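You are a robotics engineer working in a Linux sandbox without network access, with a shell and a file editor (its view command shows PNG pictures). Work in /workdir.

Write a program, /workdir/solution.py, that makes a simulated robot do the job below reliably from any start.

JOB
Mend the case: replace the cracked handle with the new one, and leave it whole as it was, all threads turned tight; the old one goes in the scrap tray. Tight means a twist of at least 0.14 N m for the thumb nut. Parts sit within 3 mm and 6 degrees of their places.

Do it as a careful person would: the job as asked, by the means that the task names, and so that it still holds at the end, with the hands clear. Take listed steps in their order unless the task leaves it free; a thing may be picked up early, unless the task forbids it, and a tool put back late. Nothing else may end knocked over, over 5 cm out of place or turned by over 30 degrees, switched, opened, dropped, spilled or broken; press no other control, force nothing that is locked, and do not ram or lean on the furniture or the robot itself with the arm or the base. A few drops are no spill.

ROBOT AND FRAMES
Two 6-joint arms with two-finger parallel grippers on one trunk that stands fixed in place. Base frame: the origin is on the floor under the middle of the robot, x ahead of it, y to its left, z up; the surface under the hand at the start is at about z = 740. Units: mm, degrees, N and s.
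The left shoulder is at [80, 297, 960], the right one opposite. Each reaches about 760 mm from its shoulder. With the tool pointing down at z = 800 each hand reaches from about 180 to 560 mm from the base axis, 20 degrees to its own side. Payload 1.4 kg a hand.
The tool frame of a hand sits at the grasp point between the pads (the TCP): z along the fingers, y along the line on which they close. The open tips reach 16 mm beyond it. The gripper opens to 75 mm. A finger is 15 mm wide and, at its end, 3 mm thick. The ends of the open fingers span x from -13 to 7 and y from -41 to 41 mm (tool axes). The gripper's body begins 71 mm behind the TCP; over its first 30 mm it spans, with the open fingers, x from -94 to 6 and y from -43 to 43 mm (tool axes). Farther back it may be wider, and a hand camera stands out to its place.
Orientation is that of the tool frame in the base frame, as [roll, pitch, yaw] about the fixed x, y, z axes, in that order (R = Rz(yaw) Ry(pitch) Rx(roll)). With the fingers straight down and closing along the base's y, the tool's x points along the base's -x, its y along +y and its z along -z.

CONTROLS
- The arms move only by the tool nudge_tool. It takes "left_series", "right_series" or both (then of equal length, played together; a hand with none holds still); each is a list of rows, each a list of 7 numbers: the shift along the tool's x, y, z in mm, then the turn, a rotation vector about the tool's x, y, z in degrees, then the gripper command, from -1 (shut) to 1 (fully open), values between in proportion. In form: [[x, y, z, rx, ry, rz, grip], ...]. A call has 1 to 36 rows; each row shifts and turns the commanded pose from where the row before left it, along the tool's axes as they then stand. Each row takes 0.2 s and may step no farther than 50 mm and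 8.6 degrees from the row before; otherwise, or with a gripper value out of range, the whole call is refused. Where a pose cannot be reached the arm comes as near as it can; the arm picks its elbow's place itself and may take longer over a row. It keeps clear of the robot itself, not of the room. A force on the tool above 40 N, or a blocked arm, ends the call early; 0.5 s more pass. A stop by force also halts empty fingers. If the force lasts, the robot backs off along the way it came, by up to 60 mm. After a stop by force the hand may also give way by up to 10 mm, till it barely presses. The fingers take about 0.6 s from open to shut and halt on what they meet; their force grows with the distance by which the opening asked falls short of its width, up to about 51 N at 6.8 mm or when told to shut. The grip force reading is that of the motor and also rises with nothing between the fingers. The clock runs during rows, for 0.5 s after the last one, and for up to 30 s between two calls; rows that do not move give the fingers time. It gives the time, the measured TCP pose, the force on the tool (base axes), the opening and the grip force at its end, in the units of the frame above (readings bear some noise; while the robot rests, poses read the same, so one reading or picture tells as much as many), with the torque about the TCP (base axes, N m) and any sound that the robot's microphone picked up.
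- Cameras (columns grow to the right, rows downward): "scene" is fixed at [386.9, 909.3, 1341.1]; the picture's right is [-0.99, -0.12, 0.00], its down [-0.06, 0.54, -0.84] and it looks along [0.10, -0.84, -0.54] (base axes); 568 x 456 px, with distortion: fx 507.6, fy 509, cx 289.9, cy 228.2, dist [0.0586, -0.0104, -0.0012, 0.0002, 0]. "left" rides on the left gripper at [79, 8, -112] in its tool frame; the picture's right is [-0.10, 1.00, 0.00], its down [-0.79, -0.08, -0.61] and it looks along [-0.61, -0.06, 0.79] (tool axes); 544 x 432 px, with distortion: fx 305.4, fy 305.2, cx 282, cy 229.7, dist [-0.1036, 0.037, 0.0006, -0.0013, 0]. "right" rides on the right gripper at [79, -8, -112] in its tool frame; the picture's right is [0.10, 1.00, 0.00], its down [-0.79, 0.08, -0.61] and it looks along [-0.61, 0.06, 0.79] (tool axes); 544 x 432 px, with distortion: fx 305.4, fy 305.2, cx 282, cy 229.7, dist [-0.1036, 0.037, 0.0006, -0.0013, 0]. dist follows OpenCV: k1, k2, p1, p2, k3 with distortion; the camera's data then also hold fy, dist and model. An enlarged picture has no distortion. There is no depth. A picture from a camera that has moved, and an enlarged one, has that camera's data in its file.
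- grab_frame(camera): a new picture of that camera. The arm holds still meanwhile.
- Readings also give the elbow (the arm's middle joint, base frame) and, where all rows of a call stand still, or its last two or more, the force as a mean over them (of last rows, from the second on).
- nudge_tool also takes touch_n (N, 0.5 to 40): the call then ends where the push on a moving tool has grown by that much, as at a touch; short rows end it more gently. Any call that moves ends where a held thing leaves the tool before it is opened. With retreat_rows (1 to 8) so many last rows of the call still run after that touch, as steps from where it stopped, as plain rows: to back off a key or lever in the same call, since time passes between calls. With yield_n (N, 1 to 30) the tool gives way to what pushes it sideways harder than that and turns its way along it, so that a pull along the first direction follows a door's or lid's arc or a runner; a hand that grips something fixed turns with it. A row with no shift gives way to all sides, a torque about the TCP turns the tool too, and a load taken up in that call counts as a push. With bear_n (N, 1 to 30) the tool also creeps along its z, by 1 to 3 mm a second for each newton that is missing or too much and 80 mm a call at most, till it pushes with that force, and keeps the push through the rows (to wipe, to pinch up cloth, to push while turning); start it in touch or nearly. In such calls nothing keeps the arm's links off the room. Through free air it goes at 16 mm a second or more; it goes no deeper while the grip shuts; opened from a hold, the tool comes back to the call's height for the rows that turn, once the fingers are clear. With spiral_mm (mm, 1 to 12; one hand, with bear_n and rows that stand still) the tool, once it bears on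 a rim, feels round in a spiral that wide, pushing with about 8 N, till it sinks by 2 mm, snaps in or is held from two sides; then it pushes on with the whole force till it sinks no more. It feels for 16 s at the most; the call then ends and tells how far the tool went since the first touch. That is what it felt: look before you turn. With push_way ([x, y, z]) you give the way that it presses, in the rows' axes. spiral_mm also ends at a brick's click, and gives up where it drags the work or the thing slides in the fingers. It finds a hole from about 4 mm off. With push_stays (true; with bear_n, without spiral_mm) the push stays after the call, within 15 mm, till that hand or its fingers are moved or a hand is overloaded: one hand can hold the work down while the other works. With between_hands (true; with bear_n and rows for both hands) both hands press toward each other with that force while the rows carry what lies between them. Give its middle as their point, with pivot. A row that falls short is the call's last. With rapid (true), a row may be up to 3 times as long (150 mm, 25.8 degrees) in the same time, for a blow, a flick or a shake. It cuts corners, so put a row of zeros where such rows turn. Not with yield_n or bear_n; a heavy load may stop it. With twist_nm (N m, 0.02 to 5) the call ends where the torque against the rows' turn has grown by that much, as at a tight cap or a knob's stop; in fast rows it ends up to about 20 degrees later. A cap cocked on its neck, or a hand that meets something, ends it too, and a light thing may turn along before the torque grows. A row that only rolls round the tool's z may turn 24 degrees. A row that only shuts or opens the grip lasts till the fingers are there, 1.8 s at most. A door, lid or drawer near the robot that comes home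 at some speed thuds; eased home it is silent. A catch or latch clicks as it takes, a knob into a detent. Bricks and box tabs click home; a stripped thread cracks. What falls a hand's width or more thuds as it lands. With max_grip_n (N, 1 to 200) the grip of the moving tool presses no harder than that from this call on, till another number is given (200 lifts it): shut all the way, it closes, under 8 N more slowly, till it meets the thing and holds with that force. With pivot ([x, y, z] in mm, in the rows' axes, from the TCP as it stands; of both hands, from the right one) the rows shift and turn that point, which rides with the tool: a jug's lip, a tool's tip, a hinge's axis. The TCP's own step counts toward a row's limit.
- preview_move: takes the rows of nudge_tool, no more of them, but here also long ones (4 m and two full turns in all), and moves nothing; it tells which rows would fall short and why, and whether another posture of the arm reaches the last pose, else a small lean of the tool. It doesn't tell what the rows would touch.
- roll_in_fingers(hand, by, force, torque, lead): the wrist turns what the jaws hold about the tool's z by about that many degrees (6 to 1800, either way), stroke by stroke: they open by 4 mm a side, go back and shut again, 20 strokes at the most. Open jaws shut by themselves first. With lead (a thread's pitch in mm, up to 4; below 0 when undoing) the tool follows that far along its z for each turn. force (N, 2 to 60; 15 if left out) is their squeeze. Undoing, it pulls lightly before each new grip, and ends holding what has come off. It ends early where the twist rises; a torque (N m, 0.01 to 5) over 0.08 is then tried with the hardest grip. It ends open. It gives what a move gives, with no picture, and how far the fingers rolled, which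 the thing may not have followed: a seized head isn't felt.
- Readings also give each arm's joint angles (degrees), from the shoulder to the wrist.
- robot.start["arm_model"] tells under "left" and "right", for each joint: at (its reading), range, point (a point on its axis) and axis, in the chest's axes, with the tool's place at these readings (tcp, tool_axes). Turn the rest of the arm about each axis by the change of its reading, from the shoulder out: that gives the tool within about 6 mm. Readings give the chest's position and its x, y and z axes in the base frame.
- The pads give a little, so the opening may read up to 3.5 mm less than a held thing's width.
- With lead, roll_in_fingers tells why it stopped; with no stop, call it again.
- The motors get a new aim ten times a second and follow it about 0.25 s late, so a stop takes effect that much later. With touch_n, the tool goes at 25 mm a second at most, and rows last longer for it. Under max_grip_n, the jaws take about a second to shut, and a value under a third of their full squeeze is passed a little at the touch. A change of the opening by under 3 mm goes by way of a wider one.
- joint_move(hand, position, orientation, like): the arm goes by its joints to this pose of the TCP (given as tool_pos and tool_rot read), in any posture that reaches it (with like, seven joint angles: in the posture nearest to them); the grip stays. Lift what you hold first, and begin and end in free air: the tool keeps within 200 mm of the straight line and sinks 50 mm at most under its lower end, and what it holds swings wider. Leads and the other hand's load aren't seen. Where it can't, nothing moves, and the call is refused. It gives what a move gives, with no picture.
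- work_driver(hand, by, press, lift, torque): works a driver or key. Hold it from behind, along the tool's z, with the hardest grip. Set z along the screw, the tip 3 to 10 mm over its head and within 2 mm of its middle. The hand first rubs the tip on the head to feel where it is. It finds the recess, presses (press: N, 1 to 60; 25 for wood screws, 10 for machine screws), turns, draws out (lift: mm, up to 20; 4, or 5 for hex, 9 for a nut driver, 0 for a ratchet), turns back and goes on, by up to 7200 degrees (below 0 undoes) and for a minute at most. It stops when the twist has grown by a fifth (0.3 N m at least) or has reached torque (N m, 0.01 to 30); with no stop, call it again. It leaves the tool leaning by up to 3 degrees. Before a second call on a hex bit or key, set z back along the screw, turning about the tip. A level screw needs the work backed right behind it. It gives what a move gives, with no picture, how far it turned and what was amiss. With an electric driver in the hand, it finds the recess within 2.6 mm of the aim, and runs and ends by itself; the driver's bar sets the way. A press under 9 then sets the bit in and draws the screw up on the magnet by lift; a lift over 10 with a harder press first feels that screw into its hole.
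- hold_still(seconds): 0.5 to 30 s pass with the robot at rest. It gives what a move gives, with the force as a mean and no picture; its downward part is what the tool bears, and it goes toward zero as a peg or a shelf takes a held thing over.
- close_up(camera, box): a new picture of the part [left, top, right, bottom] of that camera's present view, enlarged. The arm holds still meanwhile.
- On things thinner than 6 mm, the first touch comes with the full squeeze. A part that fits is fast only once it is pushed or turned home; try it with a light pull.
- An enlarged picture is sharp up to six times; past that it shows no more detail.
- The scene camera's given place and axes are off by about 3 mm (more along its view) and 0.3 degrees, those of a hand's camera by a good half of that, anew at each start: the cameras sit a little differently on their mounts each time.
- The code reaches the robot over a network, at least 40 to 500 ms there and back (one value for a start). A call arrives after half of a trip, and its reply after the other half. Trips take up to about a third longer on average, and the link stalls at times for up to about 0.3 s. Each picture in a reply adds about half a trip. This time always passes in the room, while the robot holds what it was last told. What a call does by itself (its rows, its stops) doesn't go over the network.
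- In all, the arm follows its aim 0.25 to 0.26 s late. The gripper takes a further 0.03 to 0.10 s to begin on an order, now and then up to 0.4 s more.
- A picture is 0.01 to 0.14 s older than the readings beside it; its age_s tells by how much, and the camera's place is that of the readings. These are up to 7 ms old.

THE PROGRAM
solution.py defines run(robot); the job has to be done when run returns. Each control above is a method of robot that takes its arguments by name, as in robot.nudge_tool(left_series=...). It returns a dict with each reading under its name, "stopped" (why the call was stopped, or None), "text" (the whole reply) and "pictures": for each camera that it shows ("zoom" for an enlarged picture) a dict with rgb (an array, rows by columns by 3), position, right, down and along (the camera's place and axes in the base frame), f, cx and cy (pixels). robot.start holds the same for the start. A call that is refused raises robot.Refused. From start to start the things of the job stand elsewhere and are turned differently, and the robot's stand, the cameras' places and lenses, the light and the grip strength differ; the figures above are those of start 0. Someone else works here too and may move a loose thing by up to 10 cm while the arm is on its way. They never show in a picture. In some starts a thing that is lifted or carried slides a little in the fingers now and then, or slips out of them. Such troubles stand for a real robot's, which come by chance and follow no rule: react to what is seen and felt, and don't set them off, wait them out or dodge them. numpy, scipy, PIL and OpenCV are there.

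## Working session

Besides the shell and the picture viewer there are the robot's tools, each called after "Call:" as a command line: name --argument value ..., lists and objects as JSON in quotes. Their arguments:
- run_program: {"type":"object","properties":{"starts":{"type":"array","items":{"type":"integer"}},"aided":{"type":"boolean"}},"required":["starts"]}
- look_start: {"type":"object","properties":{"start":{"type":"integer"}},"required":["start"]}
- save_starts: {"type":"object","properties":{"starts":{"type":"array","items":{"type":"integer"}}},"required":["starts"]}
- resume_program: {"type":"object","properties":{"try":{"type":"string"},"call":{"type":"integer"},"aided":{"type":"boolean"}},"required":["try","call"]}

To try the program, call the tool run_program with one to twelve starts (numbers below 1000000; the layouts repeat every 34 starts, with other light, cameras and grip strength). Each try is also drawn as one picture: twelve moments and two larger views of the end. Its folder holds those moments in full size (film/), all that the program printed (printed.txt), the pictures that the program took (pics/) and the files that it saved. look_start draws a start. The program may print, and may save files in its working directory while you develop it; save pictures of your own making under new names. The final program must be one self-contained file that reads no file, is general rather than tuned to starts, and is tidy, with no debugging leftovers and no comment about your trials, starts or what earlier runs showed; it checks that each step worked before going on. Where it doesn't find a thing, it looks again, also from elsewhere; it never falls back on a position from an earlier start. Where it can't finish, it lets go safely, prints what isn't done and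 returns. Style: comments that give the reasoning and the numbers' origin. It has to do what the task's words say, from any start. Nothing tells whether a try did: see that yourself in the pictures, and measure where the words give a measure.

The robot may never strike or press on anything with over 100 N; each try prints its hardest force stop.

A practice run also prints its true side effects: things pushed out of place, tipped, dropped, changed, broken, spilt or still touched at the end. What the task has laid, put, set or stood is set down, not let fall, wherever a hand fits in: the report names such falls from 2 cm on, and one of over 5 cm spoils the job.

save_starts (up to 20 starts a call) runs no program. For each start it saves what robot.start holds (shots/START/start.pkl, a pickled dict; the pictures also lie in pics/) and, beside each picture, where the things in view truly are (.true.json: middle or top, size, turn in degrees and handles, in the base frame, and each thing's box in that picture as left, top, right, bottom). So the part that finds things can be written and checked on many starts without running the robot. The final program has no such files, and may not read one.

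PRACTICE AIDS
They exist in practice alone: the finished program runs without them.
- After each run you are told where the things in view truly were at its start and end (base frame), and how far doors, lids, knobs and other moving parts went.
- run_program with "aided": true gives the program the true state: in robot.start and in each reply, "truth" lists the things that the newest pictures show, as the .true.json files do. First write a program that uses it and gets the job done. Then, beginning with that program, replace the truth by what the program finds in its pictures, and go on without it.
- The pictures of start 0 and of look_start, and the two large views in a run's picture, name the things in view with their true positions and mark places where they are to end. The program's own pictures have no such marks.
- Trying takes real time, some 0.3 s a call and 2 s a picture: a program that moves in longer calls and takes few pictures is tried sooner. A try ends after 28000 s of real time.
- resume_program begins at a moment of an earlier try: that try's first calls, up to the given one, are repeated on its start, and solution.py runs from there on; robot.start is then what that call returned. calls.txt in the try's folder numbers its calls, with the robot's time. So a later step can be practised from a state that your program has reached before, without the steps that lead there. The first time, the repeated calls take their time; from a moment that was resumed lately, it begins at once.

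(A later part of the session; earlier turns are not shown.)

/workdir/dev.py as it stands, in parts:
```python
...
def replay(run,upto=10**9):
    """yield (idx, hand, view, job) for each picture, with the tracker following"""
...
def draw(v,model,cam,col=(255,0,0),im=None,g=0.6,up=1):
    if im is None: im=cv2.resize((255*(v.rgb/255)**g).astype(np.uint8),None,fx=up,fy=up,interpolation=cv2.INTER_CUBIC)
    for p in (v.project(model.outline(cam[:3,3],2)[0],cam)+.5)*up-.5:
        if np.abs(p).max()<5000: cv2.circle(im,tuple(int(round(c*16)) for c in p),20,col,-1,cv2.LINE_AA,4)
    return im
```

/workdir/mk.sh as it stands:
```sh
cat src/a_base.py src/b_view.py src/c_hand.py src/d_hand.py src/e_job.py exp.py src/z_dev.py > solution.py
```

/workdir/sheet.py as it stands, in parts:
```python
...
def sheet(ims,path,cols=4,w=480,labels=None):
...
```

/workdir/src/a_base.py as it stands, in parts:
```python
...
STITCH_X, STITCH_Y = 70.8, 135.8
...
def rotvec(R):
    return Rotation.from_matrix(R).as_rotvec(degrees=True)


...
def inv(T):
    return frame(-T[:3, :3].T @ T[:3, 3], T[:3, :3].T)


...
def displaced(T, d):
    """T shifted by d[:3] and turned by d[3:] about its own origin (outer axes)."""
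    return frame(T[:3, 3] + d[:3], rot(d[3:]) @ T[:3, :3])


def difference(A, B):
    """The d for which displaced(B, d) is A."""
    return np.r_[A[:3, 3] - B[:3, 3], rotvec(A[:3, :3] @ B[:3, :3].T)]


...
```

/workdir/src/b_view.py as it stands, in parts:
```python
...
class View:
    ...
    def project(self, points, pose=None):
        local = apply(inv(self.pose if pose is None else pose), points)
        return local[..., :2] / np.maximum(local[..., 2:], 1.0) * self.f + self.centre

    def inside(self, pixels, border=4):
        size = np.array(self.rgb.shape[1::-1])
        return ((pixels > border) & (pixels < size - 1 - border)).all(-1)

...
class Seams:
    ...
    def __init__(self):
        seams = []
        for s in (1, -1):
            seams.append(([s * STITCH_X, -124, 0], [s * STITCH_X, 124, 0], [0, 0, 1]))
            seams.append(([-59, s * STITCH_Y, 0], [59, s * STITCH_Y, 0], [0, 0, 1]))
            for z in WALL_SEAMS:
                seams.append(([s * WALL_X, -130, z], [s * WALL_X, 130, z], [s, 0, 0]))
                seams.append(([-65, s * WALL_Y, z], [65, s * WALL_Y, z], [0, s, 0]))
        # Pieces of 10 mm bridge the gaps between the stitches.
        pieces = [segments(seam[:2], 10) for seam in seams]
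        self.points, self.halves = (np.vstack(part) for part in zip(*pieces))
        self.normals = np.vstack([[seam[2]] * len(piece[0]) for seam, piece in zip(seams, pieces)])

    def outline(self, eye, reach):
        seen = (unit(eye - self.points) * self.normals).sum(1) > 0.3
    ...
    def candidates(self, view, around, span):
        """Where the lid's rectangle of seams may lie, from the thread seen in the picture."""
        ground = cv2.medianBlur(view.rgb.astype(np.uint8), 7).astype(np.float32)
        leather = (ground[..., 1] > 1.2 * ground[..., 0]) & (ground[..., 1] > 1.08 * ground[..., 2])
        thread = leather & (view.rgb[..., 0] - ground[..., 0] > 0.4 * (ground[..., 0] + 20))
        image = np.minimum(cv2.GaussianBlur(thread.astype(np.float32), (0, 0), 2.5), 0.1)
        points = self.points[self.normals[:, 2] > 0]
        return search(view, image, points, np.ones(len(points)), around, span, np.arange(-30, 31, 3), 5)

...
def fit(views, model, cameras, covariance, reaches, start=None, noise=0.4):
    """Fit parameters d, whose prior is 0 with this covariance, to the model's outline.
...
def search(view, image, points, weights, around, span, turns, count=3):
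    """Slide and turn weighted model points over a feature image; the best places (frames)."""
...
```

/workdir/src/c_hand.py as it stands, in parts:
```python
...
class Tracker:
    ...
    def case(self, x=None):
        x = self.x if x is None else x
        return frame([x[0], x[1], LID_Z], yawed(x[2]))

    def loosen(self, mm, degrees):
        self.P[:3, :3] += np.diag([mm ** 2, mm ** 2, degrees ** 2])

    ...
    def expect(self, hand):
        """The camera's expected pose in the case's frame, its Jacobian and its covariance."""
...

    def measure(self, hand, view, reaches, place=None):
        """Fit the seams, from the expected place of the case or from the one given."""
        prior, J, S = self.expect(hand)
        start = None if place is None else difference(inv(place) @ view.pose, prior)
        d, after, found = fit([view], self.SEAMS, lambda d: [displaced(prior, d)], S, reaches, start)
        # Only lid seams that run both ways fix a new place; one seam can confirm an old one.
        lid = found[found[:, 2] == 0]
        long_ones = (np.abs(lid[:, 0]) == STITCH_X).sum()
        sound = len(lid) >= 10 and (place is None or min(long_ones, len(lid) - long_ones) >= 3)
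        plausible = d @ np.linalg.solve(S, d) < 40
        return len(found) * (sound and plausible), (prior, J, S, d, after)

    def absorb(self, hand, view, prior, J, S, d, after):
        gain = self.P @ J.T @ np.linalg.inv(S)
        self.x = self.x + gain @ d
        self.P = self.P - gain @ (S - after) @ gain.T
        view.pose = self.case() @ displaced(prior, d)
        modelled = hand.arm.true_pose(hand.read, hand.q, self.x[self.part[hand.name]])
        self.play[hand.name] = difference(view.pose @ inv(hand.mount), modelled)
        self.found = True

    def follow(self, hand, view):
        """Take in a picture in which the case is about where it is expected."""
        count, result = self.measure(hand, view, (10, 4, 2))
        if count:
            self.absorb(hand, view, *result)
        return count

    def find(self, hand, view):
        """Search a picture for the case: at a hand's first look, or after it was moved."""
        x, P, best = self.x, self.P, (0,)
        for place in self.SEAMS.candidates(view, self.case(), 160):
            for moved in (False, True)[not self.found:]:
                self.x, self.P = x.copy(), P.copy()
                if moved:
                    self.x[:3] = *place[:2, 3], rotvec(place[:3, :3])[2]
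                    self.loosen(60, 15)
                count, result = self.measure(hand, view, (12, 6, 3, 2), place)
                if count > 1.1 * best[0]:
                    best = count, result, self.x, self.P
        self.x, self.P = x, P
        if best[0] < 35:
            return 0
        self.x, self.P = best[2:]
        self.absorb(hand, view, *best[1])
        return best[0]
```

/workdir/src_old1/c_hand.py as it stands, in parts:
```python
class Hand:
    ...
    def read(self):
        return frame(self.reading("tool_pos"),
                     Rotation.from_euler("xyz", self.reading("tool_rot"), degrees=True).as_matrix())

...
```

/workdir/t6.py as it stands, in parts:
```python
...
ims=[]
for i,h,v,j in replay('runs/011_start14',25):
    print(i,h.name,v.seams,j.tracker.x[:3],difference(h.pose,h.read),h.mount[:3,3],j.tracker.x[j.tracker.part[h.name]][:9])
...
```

```bash
cd /workdir && cat src/e_job.py src/z_dev.py exp.py dev.py sheet.py
```

```text
# ---------------------------------------------------------------- the job

def leaning(yaw, tilt):
    """Fingers down, facing `yaw`, then tipped forward about the line on which they close."""
    return yawed(yaw) @ rot([0, -tilt, 0]) @ DOWN


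def nut_grip(yaw, tilt):
    """The tool's pose for holding a nut, seen from the middle of the nut's underside."""
    # The nut's axis runs through the fingertips' edge (z 16), 5 mm from its lower corner,
    # and that corner stays 2 mm above the nut's underside.
    return frame([0, 0, 2 + 5 * np.sin(np.radians(tilt))], leaning(yaw, tilt)) @ frame([-2, 0, -16])


class Job:
    def __init__(self, robot):
        self.robot, self.readings = robot, dict(robot.start)
        self.tracker = Tracker(robot.start)
        self.left, self.right = Hand(self, "left"), Hand(self, "right")

    def call(self, control, **arguments):
        reply = getattr(self.robot, control)(**arguments)
        self.readings.update(reply)
        return reply

    def on_case(self, x, y, z):
        return self.tracker.case() @ frame([x, y, z])

    def other(self, hand):
        return self.right if hand is self.left else self.left

    def park(self, hand):
        """Raise a hand straight up and take it to its own side, clear of the other one."""
        rest, pose = frame([260, 300 * hand.side, 1000], DOWN), hand.pose
        if np.linalg.norm(pose[:3, 3] - rest[:3, 3]) > 30:
            hand.fly(*self.way_up(hand), rest, mm=45)

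    def way_up(self, hand):
        """A pose above the hand from which it can travel: fingertips above the case's handle."""
        pose, height = hand.pose, LID_Z + 85
        if pose[2, 3] > height - 5:
            return []
        inward = unit(np.r_[hand.arm.points[0, :2] - pose[:2, 3], 0])
        first = displaced(pose, np.r_[0, 0, min(20, height - pose[2, 3]), 0, 0, 0])
        for back in range(0, 61, 15):
            high = displaced(pose, np.r_[inward[:2] * back, height - pose[2, 3], 0, 0, 0])
            if hand.margin(high) > 0:
                break
        return [first, high]

    def survey(self, hand):
        """Let a hand find the case and its own fingers, from as many places as it takes."""
        self.park(self.other(hand))
        seen = measured = False
        for x, y, z, tilt in ((335, 70, 1050, 20), (380, 0, 1020, 15), (350, 200, 1050, 20), (270, 50, 1030, 10)):
            hand.fly(frame([x, y * hand.side, z], leaning(0, tilt)), mm=45)
            measured = measured or hand.calibrate()
            seen = hand.look().seams if measured else False
            if seen:
                hand.ready = True
                return
        raise Trouble(f"the {hand.name} hand's camera did not find the case")

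    def plan_strokes(self, side):
        """The hand, the tilt and the span of yaw that give the longest strokes on a nut."""
        best = (-np.inf,)
        for hand in (self.left, self.right):
            x, y = self.on_case(0, side * STUD_Y, 0)[:2, 3] - hand.arm.points[0, :2]
            ahead = np.degrees(np.arctan2(y, x)) - self.tracker.x[2]
            for tilt in (10, 15, 20, 25, 30):
                ends = []
                for sense in (-1, 1):
                    turn = 0
                    while turn < 100 and hand.margin(*[self.on_case(0, side * STUD_Y, z) @ nut_grip(ahead + sense * (turn + 10), tilt)
                                                       for z in (FOOT, FOOT + 20)]) > 6:
                        turn += 10
                    ends.append(ahead + sense * turn)
                merit = ends[1] - ends[0] - 2 * tilt + 25 * (hand.side == side)
                if merit > best[0]:
                    best = merit, hand, tilt, ends
        if best[3][1] - best[3][0] < 50:
            raise Trouble("a nut is out of reach")
        return best[1:]

    def see_nut(self, hand, place, spread):
        """Fit an upright nut near `place`; spread is its covariance.  Its frame, or None."""
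        view = hand.zoom(apply(place, [0, 0, 7]), 22)
        d, _, found = fit([view], NUT, lambda d: [inv(displaced(place, np.r_[d, 0, 0, 0])) @ view.pose],
                          spread, (24, 10, 4), noise=1.5)
        trace("   nut", d, len(found))
        return displaced(place, np.r_[d, 0, 0, 0]) if len(found) >= 10 else None

# ---------------- development logging ----------------
import pickle
np.set_printoptions(suppress=True, precision=2, linewidth=200)
LOG = []
_OUT = open('trace.txt', 'w')
def trace(*a): print(*a, file=_OUT, flush=True)
_STD = ('clock', 'left_', 'right_', 'chest', 'left joints', 'right joints')
class Spy:
    def __init__(s, robot):
        s.robot = robot; s.start = robot.start; s.Refused = robot.Refused; s.last = dict(robot.start); s.h = 'left'
        LOG.append(('start', {}, robot.start))
    def __getattr__(s, name):
        def f(**k):
            try: r = getattr(s.robot, name)(**k)
            except s.robot.Refused as e:
                trace(name, 'REFUSED', e); raise
            s.last.update(r); L = dict(s.last)
            if 'pictures' in L: L['pictures'] = {a: {c: d for c, d in b.items() if c != 'rgb' or name in ('close_up', 'grab_frame')} for a, b in L['pictures'].items()}
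            LOG.append((name, k, L))
            extra = [l for l in r['text'].split('\n') if not l.startswith(_STD)]
            if name not in ('grab_frame', 'close_up'):
                h = s.h = k.get('hand') or ('left' if 'left_series' in k else 'right' if 'right_series' in k else s.h)
                trace(f'#{len(LOG)-1}', name[:6], h[0], {a: b for a, b in k.items() if 'series' not in a and a != 'hand'} or '', 't', L['clock'], L[h + '_tool_pos'], L[h + '_tool_rot'], 'F', L[h + '_ft_force'], 'M', L[h + '_moment'][2], 'gap', L[h + '_finger_gap'], L[h + '_finger_force'], r['stopped'] or '', extra or '')
            else: trace(f'#{len(LOG)-1} pic', k['camera'][0])
            return r
        return f
_run = run
def run(robot):
    try: _run(Spy(robot))
    finally:
        pickle.dump(LOG, open("log.pkl", "wb"))
def _plain(o): return {k: v for k, v in vars(o).items() if isinstance(v, (np.ndarray, dict, list, tuple, float, int, str, bool, type(None))) and k not in ('arms', 'readings', 'part')}
def mark(j, name):
    trace('== mark', name, 'call', len(LOG) - 1 + globals().get('BASE', 0))
    pickle.dump([_plain(o) for o in (j, j.tracker, j.left, j.right)], open(f'state_{name}.pkl', 'wb'))
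def restore(j, run, name):
    for o, d in zip((j, j.tracker, j.left, j.right), pickle.load(open(f'/workdir/runs/{run}/state_{name}.pkl', 'rb'))): vars(o).update(d)

def tr(j,names=('nut','case')): return [(t['name'][:2],t['centre'],t['yaw'],t['tilt']) for t in j.readings.get('truth',[]) if any(n in t['name'] for n in names) and 'centre' in t]
def run(robot):
    j=Job(robot); L,R=j.left,j.right; T=j.tracker
    j.survey(L)
    side=-1
    h,tilt,(lo,hi)=j.plan_strokes(side); trace('plan',h.name,tilt,lo,hi)
    if h is R: j.survey(R)
    speed={415:17,465:13,515:13}[int(round((T.x[0]-15)/50))*50+15]; trace('speed',speed)
    fast=dict(degrees=speed+.5,rapid=True)
    nut=lambda z,yaw,x=0,y=0: j.on_case(x,side*STUD_Y+y,FOOT+z)@nut_grip(yaw,tilt)
    def where(yaw): return (inv(j.on_case(0,side*STUD_Y,FOOT))@h.pose@inv(nut_grip(yaw,tilt)))[:3,3]
    def arc(a,b,z0,z1):
        n=int(np.ceil(abs(b-a)/speed)); return [nut(z0+(z1-z0)*k/n,a+(b-a)*k/n) for k in range(1,n+1)]
    mid=(lo+hi)/2; h.opening=34
    h.fly(nut(50,mid)); h.look()
    h.fly(nut(25,lo)); h.look()
    h.fly(nut(1,lo),mm=8)
    turned=0
    while turned<9*360:
        rise=min(turned/360,6); top=min((turned+hi-lo)/360,6)
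        T.loosen(.3,.1); s=h.look().seams; w=where(lo)
        h.land(nut(rise+.5,lo),mm=(3,3,2))
        h.opening=0
        h.play([h.row()]+h.rows([h.to_read(P)[0] for P in arc(lo,hi,rise+.5,top+.5)],30,speed+.5),rapid=True)
        turned+=hi-lo
        s2=h.look().seams
        trace('>>',turned,s,s2,w,where(hi),h.gap,tr(j))
        if turned>5.6*360:
            z=h.pose[2,3]; h.shift([0,0,12],mm=6.5); trace('>> pull',h.pose[2,3]-z)
            if h.pose[2,3]-z>6: break
            h.shift([0,0,-12])
        h.opening=34
        h.play([h.row()]+h.rows([h.to_read(P)[0] for P in arc(hi,lo,top+2,top+2)],30,speed+.5),rapid=True)
    h.move(*arc(hi,mid,18,18)); h.look()
    N=j.see_nut(h,h.pose@inv(nut_grip(mid,tilt)),np.diag([4,4,4])); held=inv(h.pose)@N; trace('>> held',held[:3,3],tr(j))
    P=j.on_case(-42,side*STUD_Y,0)
    def put(x,y,z): return displaced(h.pose,np.r_[j.on_case(x,side*STUD_Y+y,z)[:3,3]-(h.pose@held)[:3,3],0,0,0])
    h.fly(put(-42,0,22)); h.look(); h.fly(put(-42,0,5),mm=8); h.move(put(-42,0,-4),mm=4); h.look(); trace('>> down',(inv(T.case())@h.pose@held)[:3,3],tr(j))
    P=frame(np.r_[(h.pose@held)[:2,3],LID_Z])
    h.shift([0,0,3]); h.grip(34); h.shift([0,0,30]); h.look(); N=j.see_nut(h,P,np.diag([9,9,.01])); trace('>> parked',N[:3,3],tr(j))
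    G=lambda z: frame(N[:3,3]+[0,0,z],T.case()[:3,:3])@nut_grip(mid,tilt)
    h.fly(G(0.5),mm=8); h.look(); N=j.see_nut(h,N,np.diag([9,9,.01])); h.land(G(0.5),mm=(1.5,1.5,1.2)); h.grip(0,max_grip_n=32)
    h.look(); N=j.see_nut(h,N,np.diag([9,9,.01])); held=inv(h.pose)@N; trace('>> held',held[:3,3],h.gap,tr(j))
    h.shift([0,0,24]); mark(j,'holding')
    def heldat(): return (inv(j.on_case(0,side*STUD_Y,0))@h.pose@held)[:3,3]
    def at(x,y,z,yaw): return j.on_case(x,side*STUD_Y+y,z)@frame(R=yawed(yaw-mid))@frame(R=(inv(T.case())@N)[:3,:3])@inv(held)
    for off in (4,3,2,1,0):
        h.fly(at(off,0,22,hi)); h.look(); h.land(at(off,0,18,hi),mm=(.8,.8,2)); h.look()
        j.see_nut(h,h.pose@held,np.diag([.01,.01,4])); a=heldat()
        h.shift([0,0,-12],mm=4); h.look(); b=heldat(); t1=tr(j); j.see_nut(h,h.pose@held,np.diag([.01,.01,4]))
        z=h.pose[2,3]; h.shift([0,0,18],mm=6.5); p0=h.pose[2,3]-z; h.shift([0,0,-18],mm=4); h.look(); b2=heldat()
        h.move(*[at(off,0,7,y) for y in np.linspace(hi,lo,int((hi-lo)/8)+2)[1:]],twist_nm=0.15); h.look(); c=heldat(); t2=tr(j)
        z=h.pose[2,3]; h.shift([0,0,18],mm=6.5); p=h.pose[2,3]-z
        trace('>> seat',off,a,b,t1,'pull',p0,b2,c,t2,'pull',p)
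        if p<6:
            h.move(*[at(0,0,22,y) for y in np.linspace(lo,hi,int((hi-lo)/8)+2)[1:]]); h.look(); trace('>> back',heldat(),tr(j))
            if heldat()[2]<17: break
from sheet import *
import time,json
from scipy.optimize import least_squares
for f in ('a_base','b_view','c_hand','d_hand','e_job'): exec(open(f'/workdir/src/{f}.py').read())
np.set_printoptions(suppress=True,precision=2,linewidth=200)
def readpose(r,h): return frame(r[h+'_tool_pos'],Rotation.from_euler('xyz',r[h+'_tool_rot'],degrees=True).as_matrix())
class Fake:
    def __init__(s,st): s.start=st
def replay(run,upto=10**9):
    """yield (idx, hand, view, job) for each picture, with the tracker following"""
    L=pickle.load(open(run+'/log.pkl','rb')); j=Job(Fake(L[0][2])); cal=set()
    for i,(n,k,r) in enumerate(L[:upto]):
        if i==0: continue
        j.readings.update(r)
        if n=='close_up' and k['camera']!='scene':
            h=getattr(j,k['camera']); j.call=lambda *a,**kk: r
            if k['box']==[150,130,410,338] and not h.ready: h.calibrate(); continue
            if k['box']==[0,0,544,432]:
                v=h.look(); h.ready=h.ready or bool(v.seams)
            else: v=h.picture(); v.seams=None
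            yield i,h,v,j
def draw(v,model,cam,col=(255,0,0),im=None,g=0.6,up=1):
    if im is None: im=cv2.resize((255*(v.rgb/255)**g).astype(np.uint8),None,fx=up,fy=up,interpolation=cv2.INTER_CUBIC)
    for p in (v.project(model.outline(cam[:3,3],2)[0],cam)+.5)*up-.5:
        if np.abs(p).max()<5000: cv2.circle(im,tuple(int(round(c*16)) for c in p),20,col,-1,cv2.LINE_AA,4)
    return im
import pickle,sys,numpy as np,cv2
def pics(run):
    L=pickle.load(open(f'{run}/log.pkl','rb')); out=[]
    for i,(n,k,r) in enumerate(L):
        if n in('grab_frame','close_up'):
            out.append((i,n,k['camera'],list(r['pictures'].values())[0],r))
    return out
def sheet(ims,path,cols=4,w=480,labels=None):
    T=[]
    for j,im in enumerate(ims):
        t=cv2.resize(np.ascontiguousarray(im),(w,int(w*0.8)),interpolation=cv2.INTER_AREA)
        if labels: cv2.putText(t,str(labels[j]),(5,22),0,0.7,(255,255,0),2)
        T.append(t)
    while len(T)%cols: T.append(T[0]*0)
    cv2.imwrite(path,np.vstack([np.hstack(T[i:i+cols]) for i in range(0,len(T),cols)])[:,:,::-1])
```

View /workdir/start0/pics/000_scene.png

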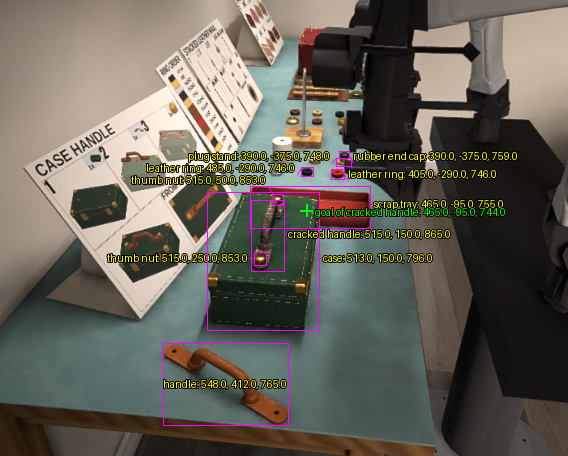

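```bash
cd /workdir && ls runs runs/009_start0 shots/0 shots/0/pics && cat shots/0/pics/*scene.true.json | head -80 && cat runs/009_start0/trace.txt | head -30
```

```text
runs:
003_start0
004_start2
005_start2
006_start2
007_start2
008_start2
009_start0
009_start1
009_start12
009_start14
009_start15
009_start24
009_start28
009_start3
009_start30
009_start7
009_start8
009_start9
010_start0
010_start14
010_start2
010_start8
011_start0
011_start14
011_start2
011_start8

runs/009_start0:
calls.txt
film
film.png
log.pkl
pics
printed.txt
solution.py
trace.txt

shots/0:
pics
start.pkl

shots/0/pics:
000_left.json
000_left.png
000_left.true.json
000_right.json
000_right.png
000_right.true.json
000_scene.json
000_scene.png
000_scene.true.json
{"time_s": 0.0, "things": [{"name": "handle", "centre": [548.0, 412.0, 765.0], "size": [232.0, 28.0, 52.0], "yaw": 152.0, "tilt": 0, "foot_top_z": [739.0, 790.0], "box": [163, 343, 288, 425]}, {"name": "thumb nut", "centre": [515.0, 250.0, 853.0], "size": [20.0, 20.0, 14.0], "yaw": -90.0, "tilt": 0, "foot_top_z": [846.0, 860.0], "box": [254, 252, 266, 265]}, {"name": "thumb nut", "centre": [515.0, 50.0, 853.0], "size": [20.0, 20.0, 14.0], "yaw": -90.0, "tilt": 0, "foot_top_z": [846.0, 860.0], "box": [272, 194, 283, 205]}, {"name": "cracked handle", "centre": [515.0, 150.0, 865.0], "size": [232.0, 28.0, 52.0], "yaw": -90.0, "tilt": 0, "foot_top_z": [839.0, 890.0], "box": [251, 200, 284, 271]}, {"name": "scrap tray", "top": [465.0, -95.0, 744.0], "size": [109.0, 274.0], "yaw": -90.0}, {"name": "case", "centre": [513.0, 150.0, 796.0], "size": [290.0, 163.0, 112.0], "yaw": -90.0, "tilt": 0, "foot_top_z": [740.0, 852.0], "box": [207, 192, 319, 330]}, {"name": "scrap tray", "centre": [465.0, -95.0, 755.0], "size": [115.0, 280.0, 30.0], "yaw": -90.0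, "tilt": 0, "foot_top_z": [740.0, 770.0], "box": [250, 186, 370, 228]}, {"name": "leather ring", "centre": [405.0, -290.0, 746.0], "size": [34.0, 34.0, 12.0], "yaw": -90.0, "tilt": 0, "foot_top_z": [740.0, 752.0], "box": [331, 169, 344, 179]}, {"name": "leather ring", "centre": [485.0, -290.0, 746.0], "size": [30.0, 30.0, 12.0], "yaw": -90.0, "tilt": 0, "foot_top_z": [740.0, 752.0], "box": [301, 167, 313, 176]}, {"name": "rubber end cap", "centre": [390.0, -375.0, 759.0], "size": [26.0, 26.0, 20.0], "yaw": -90.0, "tilt": 0, "foot_top_z": [749.0, 768.0], "box": [339, 151, 349, 158]}, {"name": "plug stand", "centre": [390.0, -375.0, 748.0], "size": [44.0, 44.0, 16.0], "yaw": -90.0, "tilt": 0, "foot_top_z": [740.0, 756.0], "box": [336, 158, 351, 166]}]}#1 nudge_ r  t 1.6 [269.9, -248.2, 1000.5] [180.0, -0.2, 179.9] F [1.8, 1.3, 1.8] M -0.05 gap 74.7 0.0  
#2 nudge_ l  t 3.0 [334.8, 89.5, 1048.0] [-179.8, 19.8, 179.9] F [-3.7, 4.4, -4.4] M -0.04 gap 75.1 0.0  
#3 pic l
#4 pic l
#5 nudge_ l  t 5.1 [376.4, 288.1, 999.6] [179.8, 9.8, -179.7] F [-5.4, -0.8, -3.1] M 0.05 gap 75.1 0.1  
#6 pic l
#7 nudge_ l  t 6.5 [271.1, 279.9, 1001.3] [179.9, 0.2, 180.0] F [0.0, 0.5, -1.9] M -0.06 gap 75.1 0.0  
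#8 nudge_ r  t 8.1 [334.5, -59.2, 1049.9] [-180.0, 20.0, -179.8] F [-4.7, -4.3, -3.9] M 0.08 gap 74.7 0.1  
#9 pic r
#10 pic r
```

```bash
cd /workdir && python - <<'E'
import re
s=open('src/c_hand.py').read()
a=s.index('    def measure(self, hand, view'); b=s.index('    def absorb(')
s=s[:a]+'''    def measure(self, hand, view, reaches, place=None):
        """Fit the seams, from the expected place of the case or from the one given.

        Returns how many pieces of seam were found (0 for an unsound fit), whether they
        run both ways, and the fit.
        """
        prior, J, S = self.expect(hand)
        start = None if place is None else difference(inv(place) @ view.pose, prior)
        d, after, found = fit([view], self.SEAMS, lambda d: [displaced(prior, d)], S, reaches, start)
        lid = found[found[:, 2] == 0]
        long_ones = (np.abs(lid[:, 0]) == STITCH_X).sum()
        # Handle, fingers and shadows hide some of the lid's seams, but not two thirds.
        in_view = view.inside(view.project(self.SEAMS.lid, displaced(prior, d))).sum()
        sound = len(lid) >= max(8, in_view / 3) and d @ np.linalg.solve(S, d) < 40
        return len(found) * sound, min(long_ones, len(lid) - long_ones) >= 3, (prior, J, S, d, after)

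'''+s[b:]
a=s.index('    def follow(self, hand, view')
s=s[:a]+'''    def follow(self, hand, view):
        """Take in a picture in which the case is about where it is expected."""
        best = (0,)
        for reaches in ((8, 4, 2), (20, 8, 4, 2), (45, 20, 8, 4, 2)):
            count, both_ways, result = self.measure(hand, view, reaches)
            if count > 1.1 * best[0]:
                best = count, both_ways, result
        if best[0]:
            self.absorb(hand, view, *best[2])
        return best[0] and best[:2]

    def find(self, hand, view):
        """Search a picture for the case: at a hand's first look, or after it was moved."""
        x, P, best = self.x, self.P, (0,)
        for place in self.SEAMS.candidates(view, self.case(), 160):
            for moved in (False, True)[not self.found:]:
                self.x, self.P = x.copy(), P.copy()
                if moved:
                    self.x[:3] = *place[:2, 3], rotvec(place[:3, :3])[2]
                    self.loosen(60, 15)
                count, both_ways, result = self.measure(hand, view, (12, 6, 3, 2), place)
                if both_ways and count > 1.1 * best[0]:
                    best = count, result, self.x, self.P
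        self.x, self.P = x, P
        if best[0] < 35:
            return 0
        self.x, self.P = best[2:]
        self.absorb(hand, view, *best[1])
        return best[0], True
'''
open('src/c_hand.py','w').write(s)
s=open('src/b_view.py').read()
s=s.replace('''for seam, piece in zip(seams, pieces)])
''','''for seam, piece in zip(seams, pieces)])
        self.lid = self.points[self.normals[:, 2] > 0]
''').replace('''        points = self.points[self.normals[:, 2] > 0]
        return search(view, image, points, np.ones(len(points)), around''','''        return search(view, image, self.lid, np.ones(len(self.lid)), around''')
open('src/b_view.py','w').write(s)
E
cat > t1.py <<'E'
from dev import *
import sys
for run in sys.argv[1:]:
    out=[];t=time.time();n=0
    for i,h,v,j in replay('runs/'+run):
        if v.seams is None: continue
        T=j.tracker; cam=inv(T.case())@v.pose; n+=1
        inview=v.inside(v.project(T.SEAMS.lid,cam)).sum()
        out.append(f'{v.seams[0] if v.seams else 0}{"+" if v.seams and v.seams[1] else ""}/{inview}')
    print(run,' '.join(out),T.x[:3],(time.time()-t)/n)
E
python t1.py 011_start14 011_start0 011_start2 011_start8 010_start14 010_start0
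```

```text
011_start14 82+/74 68+/73 47+/68 16+/35 16+/37 0/74 0/42 0/74 0/39 0/74 23+/42 0/74 32+/42 58+/74 27/44 0/74 25+/40 0/74 23+/40 0/74 25+/41 0/74 24+/40 0/74 22+/40 0/74 25+/40 0/74 26+/40 0/74 24+/41 0/74 24+/41 0/74 25+/41 0/74 27+/40 0/74 26+/41 0/74 26+/40 0/74 24+/40 0/74 25+/40 0/74 23+/40 0/74 27+/39 0/74 27+/40 0/74 19+/35 0/74 25+/41 0/74 0/70 [522.66 105.66   3.67] 0.4256781695181863
011_start0 82+/74 31+/31 31+/31 25+/34 33+/60 26+/33 34+/60 28+/33 32+/59 26+/33 32+/60 27+/33 32+/60 27+/33 33+/60 28+/33 34+/60 26+/33 33+/60 26+/33 33+/60 28+/33 34+/60 26+/33 34+/60 27+/33 34+/60 27+/33 34+/60 26+/33 34+/60 26+/33 33+/60 27+/33 35+/60 28+/33 35+/60 28+/33 33+/60 26+/33 34+/60 23+/33 22/39 29+/39 34+/39 30+/38 30+/40 35+/60 34+/59 34+/59 33+/59 27+/33 37+/60 35+/60 33+/60 34+/60 27+/33 37+/62 37+/62 35+/60 35+/60 34+/60 28+/33 35+/60 [512.35 143.94   0.18] 0.06354885175824165
011_start2 88+/74 90+/74 51+/72 33+/34 29+/32 41+/74 28+/32 41+/74 29+/32 41+/74 29+/32 41+/74 28+/32 41+/74 29+/32 41+/74 27+/32 41+/74 29+/32 41+/74 29+/32 41+/74 28+/32 41+/74 27+/32 41+/74 48+/68 45+/74 42+/74 48+/74 39+/74 39+/74 42+/74 41+/74 41+/74 41+/74 27+/32 41+/74 40+/74 41+/74 41+/74 41+/74 27+/32 41+/74 43+/74 41+/74 41+/74 42+/74 20+/32 42+/74 42+/74 41+/74 41+/74 41+/74 19+/32 41+/74 42+/74 42+/74 41+/74 41+/74 20+/32 41+/74 [412.83  -7.74  -2.05] 0.07709679295939784
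011_start8 69+/74 74+/74 54+/64 31+/33 29+/33 49+/74 27+/33 49+/74 26+/33 49+/74 28+/33 48+/74 28+/32 49+/74 28+/33 48+/74 28+/33 48+/74 29+/33 48+/74 27+/32 48+/74 28+/32 49+/74 27+/33 49+/74 28+/34 30+/33 49+/62 [452.04 -57.81  -1.25] 0.09579101102105503
010_start14 87+/74 30+/30 22+/30 16+/32 17+/32 14+/32 16+/31 18+/32 25+/31 16+/31 20+/33 25+/31 17+/31 19+/33 20+/31 17+/29 17+/32 15+/32 16+/31 18+/32 13+/32 16+/31 19+/33 19+/32 16+/31 [518.51 100.21  -0.45] 0.06829388618469238
010_start0 83+/74 31+/31 32+/33 22+/34 22+/34 26+/32 22+/34 22+/34 25+/32 22+/34 22+/34 26+/32 23+/34 20+/34 25+/32 22+/34 22+/34 28+/32 21+/34 22+/34 27+/32 22+/34 22+/34 28+/32 22+/33 [514.08 145.72  -0.75] 0.07170808792114258
```

```bash
cd /workdir && python - <<'E'
import json,glob
for s in range(34):
    d={}
    for f in glob.glob(f'shots/{s}/pics/*.true.json'):
        for t in json.load(open(f))['things']:
            if 'centre' in t: d[t['name']]=t
    c=d['case']['centre']; h=d.get('handle',{})
    print(s,(c[0]+2,c[1]),d['case']['yaw'],'new',h.get('centre'),h.get('yaw'),'tray',d.get('scrap tray',{}).get('centre'))
E
```

```text
0 (515.0, 150.0) -90.0 new [548.0, 412.0, 765.0] 152.0 tray [465.0, -95.0, 755.0]
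1 (415.0, 150.0) -90.0 new [385.0, 408.0, 765.0] -11.0 tray [365.0, -95.0, 755.0]
2 (415.0, 0.0) -90.0 new [432.0, 291.0, 765.0] 4.0 tray [365.0, -245.0, 755.0]
3 (465.0, 0.0) -90.0 new [391.0, 186.0, 765.0] -173.0 tray [415.0, -245.0, 755.0]
4 (465.0, 50.0) -90.0 new [417.0, 334.0, 765.0] 4.0 tray [415.0, -195.0, 755.0]
5 (415.0, 50.0) -90.0 new [464.0, 292.0, 765.0] -149.0 tray [365.0, -195.0, 755.0]
6 (515.0, 150.0) -90.0 new [470.0, 377.0, 765.0] 16.0 tray [465.0, -95.0, 755.0]
7 (416.0, -50.0) -90.0 new [438.0, 227.0, 765.0] -16.0 tray [365.0, -295.0, 755.0]
8 (466.0, -50.0) -90.0 new [452.0, 229.0, 765.0] -164.0 tray [415.0, -295.0, 755.0]
9 (415.0, 50.0) -90.0 new [319.0, 311.0, 765.0] 157.0 tray [365.0, -195.0, 755.0]
10 (465.0, 100.0) -90.0 new [501.0, 294.0, 765.0] -8.0 tray [415.0, -145.0, 755.0]
11 (415.0, -50.0) -90.0 new [435.0, 172.0, 765.0] -3.0 tray [365.0, -295.0, 755.0]
12 (515.0, 50.0) -90.0 new [516.0, 292.0, 765.0] -8.0 tray [465.0, -195.0, 755.0]
13 (415.0, 100.0) -90.0 new [429.0, 344.0, 765.0] 160.0 tray [365.0, -145.0, 755.0]
14 (515.0, 100.0) -90.0 new [517.0, 345.0, 765.0] 139.0 tray [465.0, -145.0, 755.0]
15 (415.0, 0.0) -90.0 new [304.0, 194.0, 765.0] -11.0 tray [365.0, -245.0, 755.0]
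16 (465.0, 100.0) -90.0 new [456.0, 365.0, 765.0] 169.0 tray [415.0, -145.0, 755.0]
17 (415.0, 0.0) -90.0 new [329.0, 263.0, 765.0] 18.0 tray [365.0, -245.0, 755.0]
18 (465.0, 100.0) -90.0 new [400.0, 324.0, 765.0] -12.0 tray [415.0, -145.0, 755.0]
19 (465.0, 50.0) -90.0 new [486.0, 282.0, 765.0] -164.0 tray [415.0, -195.0, 755.0]
20 (415.0, 50.0) -90.0 new [439.0, 264.0, 765.0] -161.0 tray [365.0, -195.0, 755.0]
21 (515.0, 50.0) -90.0 new [515.0, 303.0, 765.0] 7.0 tray [465.0, -195.0, 755.0]
22 (465.0, 100.0) -90.0 new [364.0, 315.0, 765.0] 5.0 tray [415.0, -145.0, 755.0]
23 (515.0, 100.0) -90.0 new [494.0, 320.0, 765.0] 8.0 tray [465.0, -145.0, 755.0]
24 (416.0, -50.0) -90.0 new [296.0, 197.0, 765.0] 165.0 tray [365.0, -295.0, 755.0]
25 (415.0, 100.0) -90.0 new [439.0, 380.0, 765.0] -168.0 tray [365.0, -145.0, 755.0]
26 (515.0, 100.0) -90.0 new [411.0, 348.0, 765.0] -160.0 tray [465.0, -145.0, 755.0]
27 (415.0, 50.0) -90.0 new [293.0, 249.0, 765.0] -14.0 tray [365.0, -195.0, 755.0]
28 (465.0, 150.0) -90.0 new [446.0, 429.0, 765.0] -5.0 tray [415.0, -95.0, 755.0]
29 (466.0, -50.0) -90.0 new [461.0, 211.0, 765.0] 15.0 tray [415.0, -295.0, 755.0]
30 (415.0, -50.0) -90.0 new [348.0, 170.0, 765.0] 158.0 tray [365.0, -295.0, 755.0]
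31 (465.0, 100.0) -90.0 new [369.0, 372.0, 765.0] 21.0 tray [415.0, -145.0, 755.0]
32 (415.0, 50.0) -90.0 new [396.0, 277.0, 765.0] -16.0 tray [365.0, -195.0, 755.0]
33 (415.0, 150.0) -90.0 new [313.0, 406.0, 765.0] -1.0 tray [365.0, -95.0, 755.0]
```

```bash
cd /workdir && cat > t2.py <<'E'
from dev import *
ims=[]
k=0
for i,h,v,j in replay('runs/011_start14',60):
    if v.seams is None: continue
    k+=1
    if k in (4,5,6,7,8,11,12,14):
        T=j.tracker; cam=inv(T.case())@v.pose
        ims.append(draw(v,T.SEAMS,cam))
        prior,J,S=T.expect(h)
        print(k,i,v.seams,T.x[:3],[ (c:=T.measure(h,v,r))[:2]+(c[2][3],round(c[2][3]@np.linalg.solve(S,c[2][3]))) for r in ((8,4,2),(45,20,8,4,2))], [t['centre'] for t in j.readings.get('truth',[]) if t['name']=='case'])
sheet(ims,'v/a.png',cols=4,w=480)
E
python t2.py
```

```text
4 12 (np.int64(16), np.True_) [509.91 100.71  -0.76] [(np.int64(16), np.True_, array([-0.02, -0.48,  0.18, -0.06,  0.06,  0.02]), 0), (np.int64(16), np.True_, array([-0.02, -0.47,  0.18, -0.06,  0.06,  0.02]), 0)] [[513.0, 100.0, 796.0]]
5 14 (np.int64(16), np.True_) [509.58 100.61  -0.71] [(np.int64(16), np.True_, array([ 0.21, -0.33,  0.49, -0.06,  0.02,  0.07]), 1), (np.int64(16), np.True_, array([ 0.21, -0.33,  0.49, -0.06,  0.02,  0.07]), 1)] [[513.0, 100.0, 796.0]]
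6 22 0 [509.58 100.61  -0.71] [(np.int64(0), np.False_, array([-0.36, -0.93,  0.01, -0.14,  0.01, -0.03]), 1), (np.int64(0), np.False_, array([-0.36, -0.94,  0.01, -0.14,  0.01, -0.03]), 1)] [[514.0, 100.0, 796.0]]
7 24 0 [509.58 100.61  -0.71] [(np.int64(0), np.False_, array([ 0.07, -0.47,  0.43, -0.05,  0.05,  0.04]), 1), (np.int64(0), np.False_, array([ 0.07, -0.47,  0.43, -0.05,  0.05,  0.05]), 1)] [[514.0, 100.0, 796.0]]
8 32 0 [509.58 100.61  -0.71] [(np.int64(0), np.False_, array([-1.1 , -0.38,  1.04, -0.52,  0.23, -0.34]), 3), (np.int64(0), np.False_, array([-1.1 , -0.44,  1.02, -0.52,  0.24, -0.35]), 3)] [[514.0, 101.0, 796.0]]
11 38 (np.int64(23), np.True_) [509.35 101.02  -0.71] [(np.int64(23), np.True_, array([ 0.15,  0.3 , -0.42,  0.03,  0.08,  0.03]), 1), (np.int64(23), np.True_, array([ 0.15,  0.3 , -0.42,  0.03,  0.08,  0.03]), 1)] [[514.0, 101.0, 796.0]]
12 42 0 [509.35 101.02  -0.71] [(np.int64(0), np.False_, array([-0.46, -0.54, -0.02,  0.02,  0.11,  0.  ]), 0), (np.int64(0), np.False_, array([-0.5 , -0.54,  0.01,  0.01,  0.12, -0.  ]), 0)] [[514.0, 101.0, 796.0]]
14 52 (np.int64(58), True) [522.67 107.87   4.04] [(np.int64(60), np.True_, array([ 0.5 , -0.1 ,  0.3 , -0.05,  0.35,  0.02]), 1), (np.int64(61), np.True_, array([ 0.5 , -0.1 ,  0.3 , -0.05,  0.35,  0.02]), 1)] [[529.0, 105.0, 796.0]]
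```

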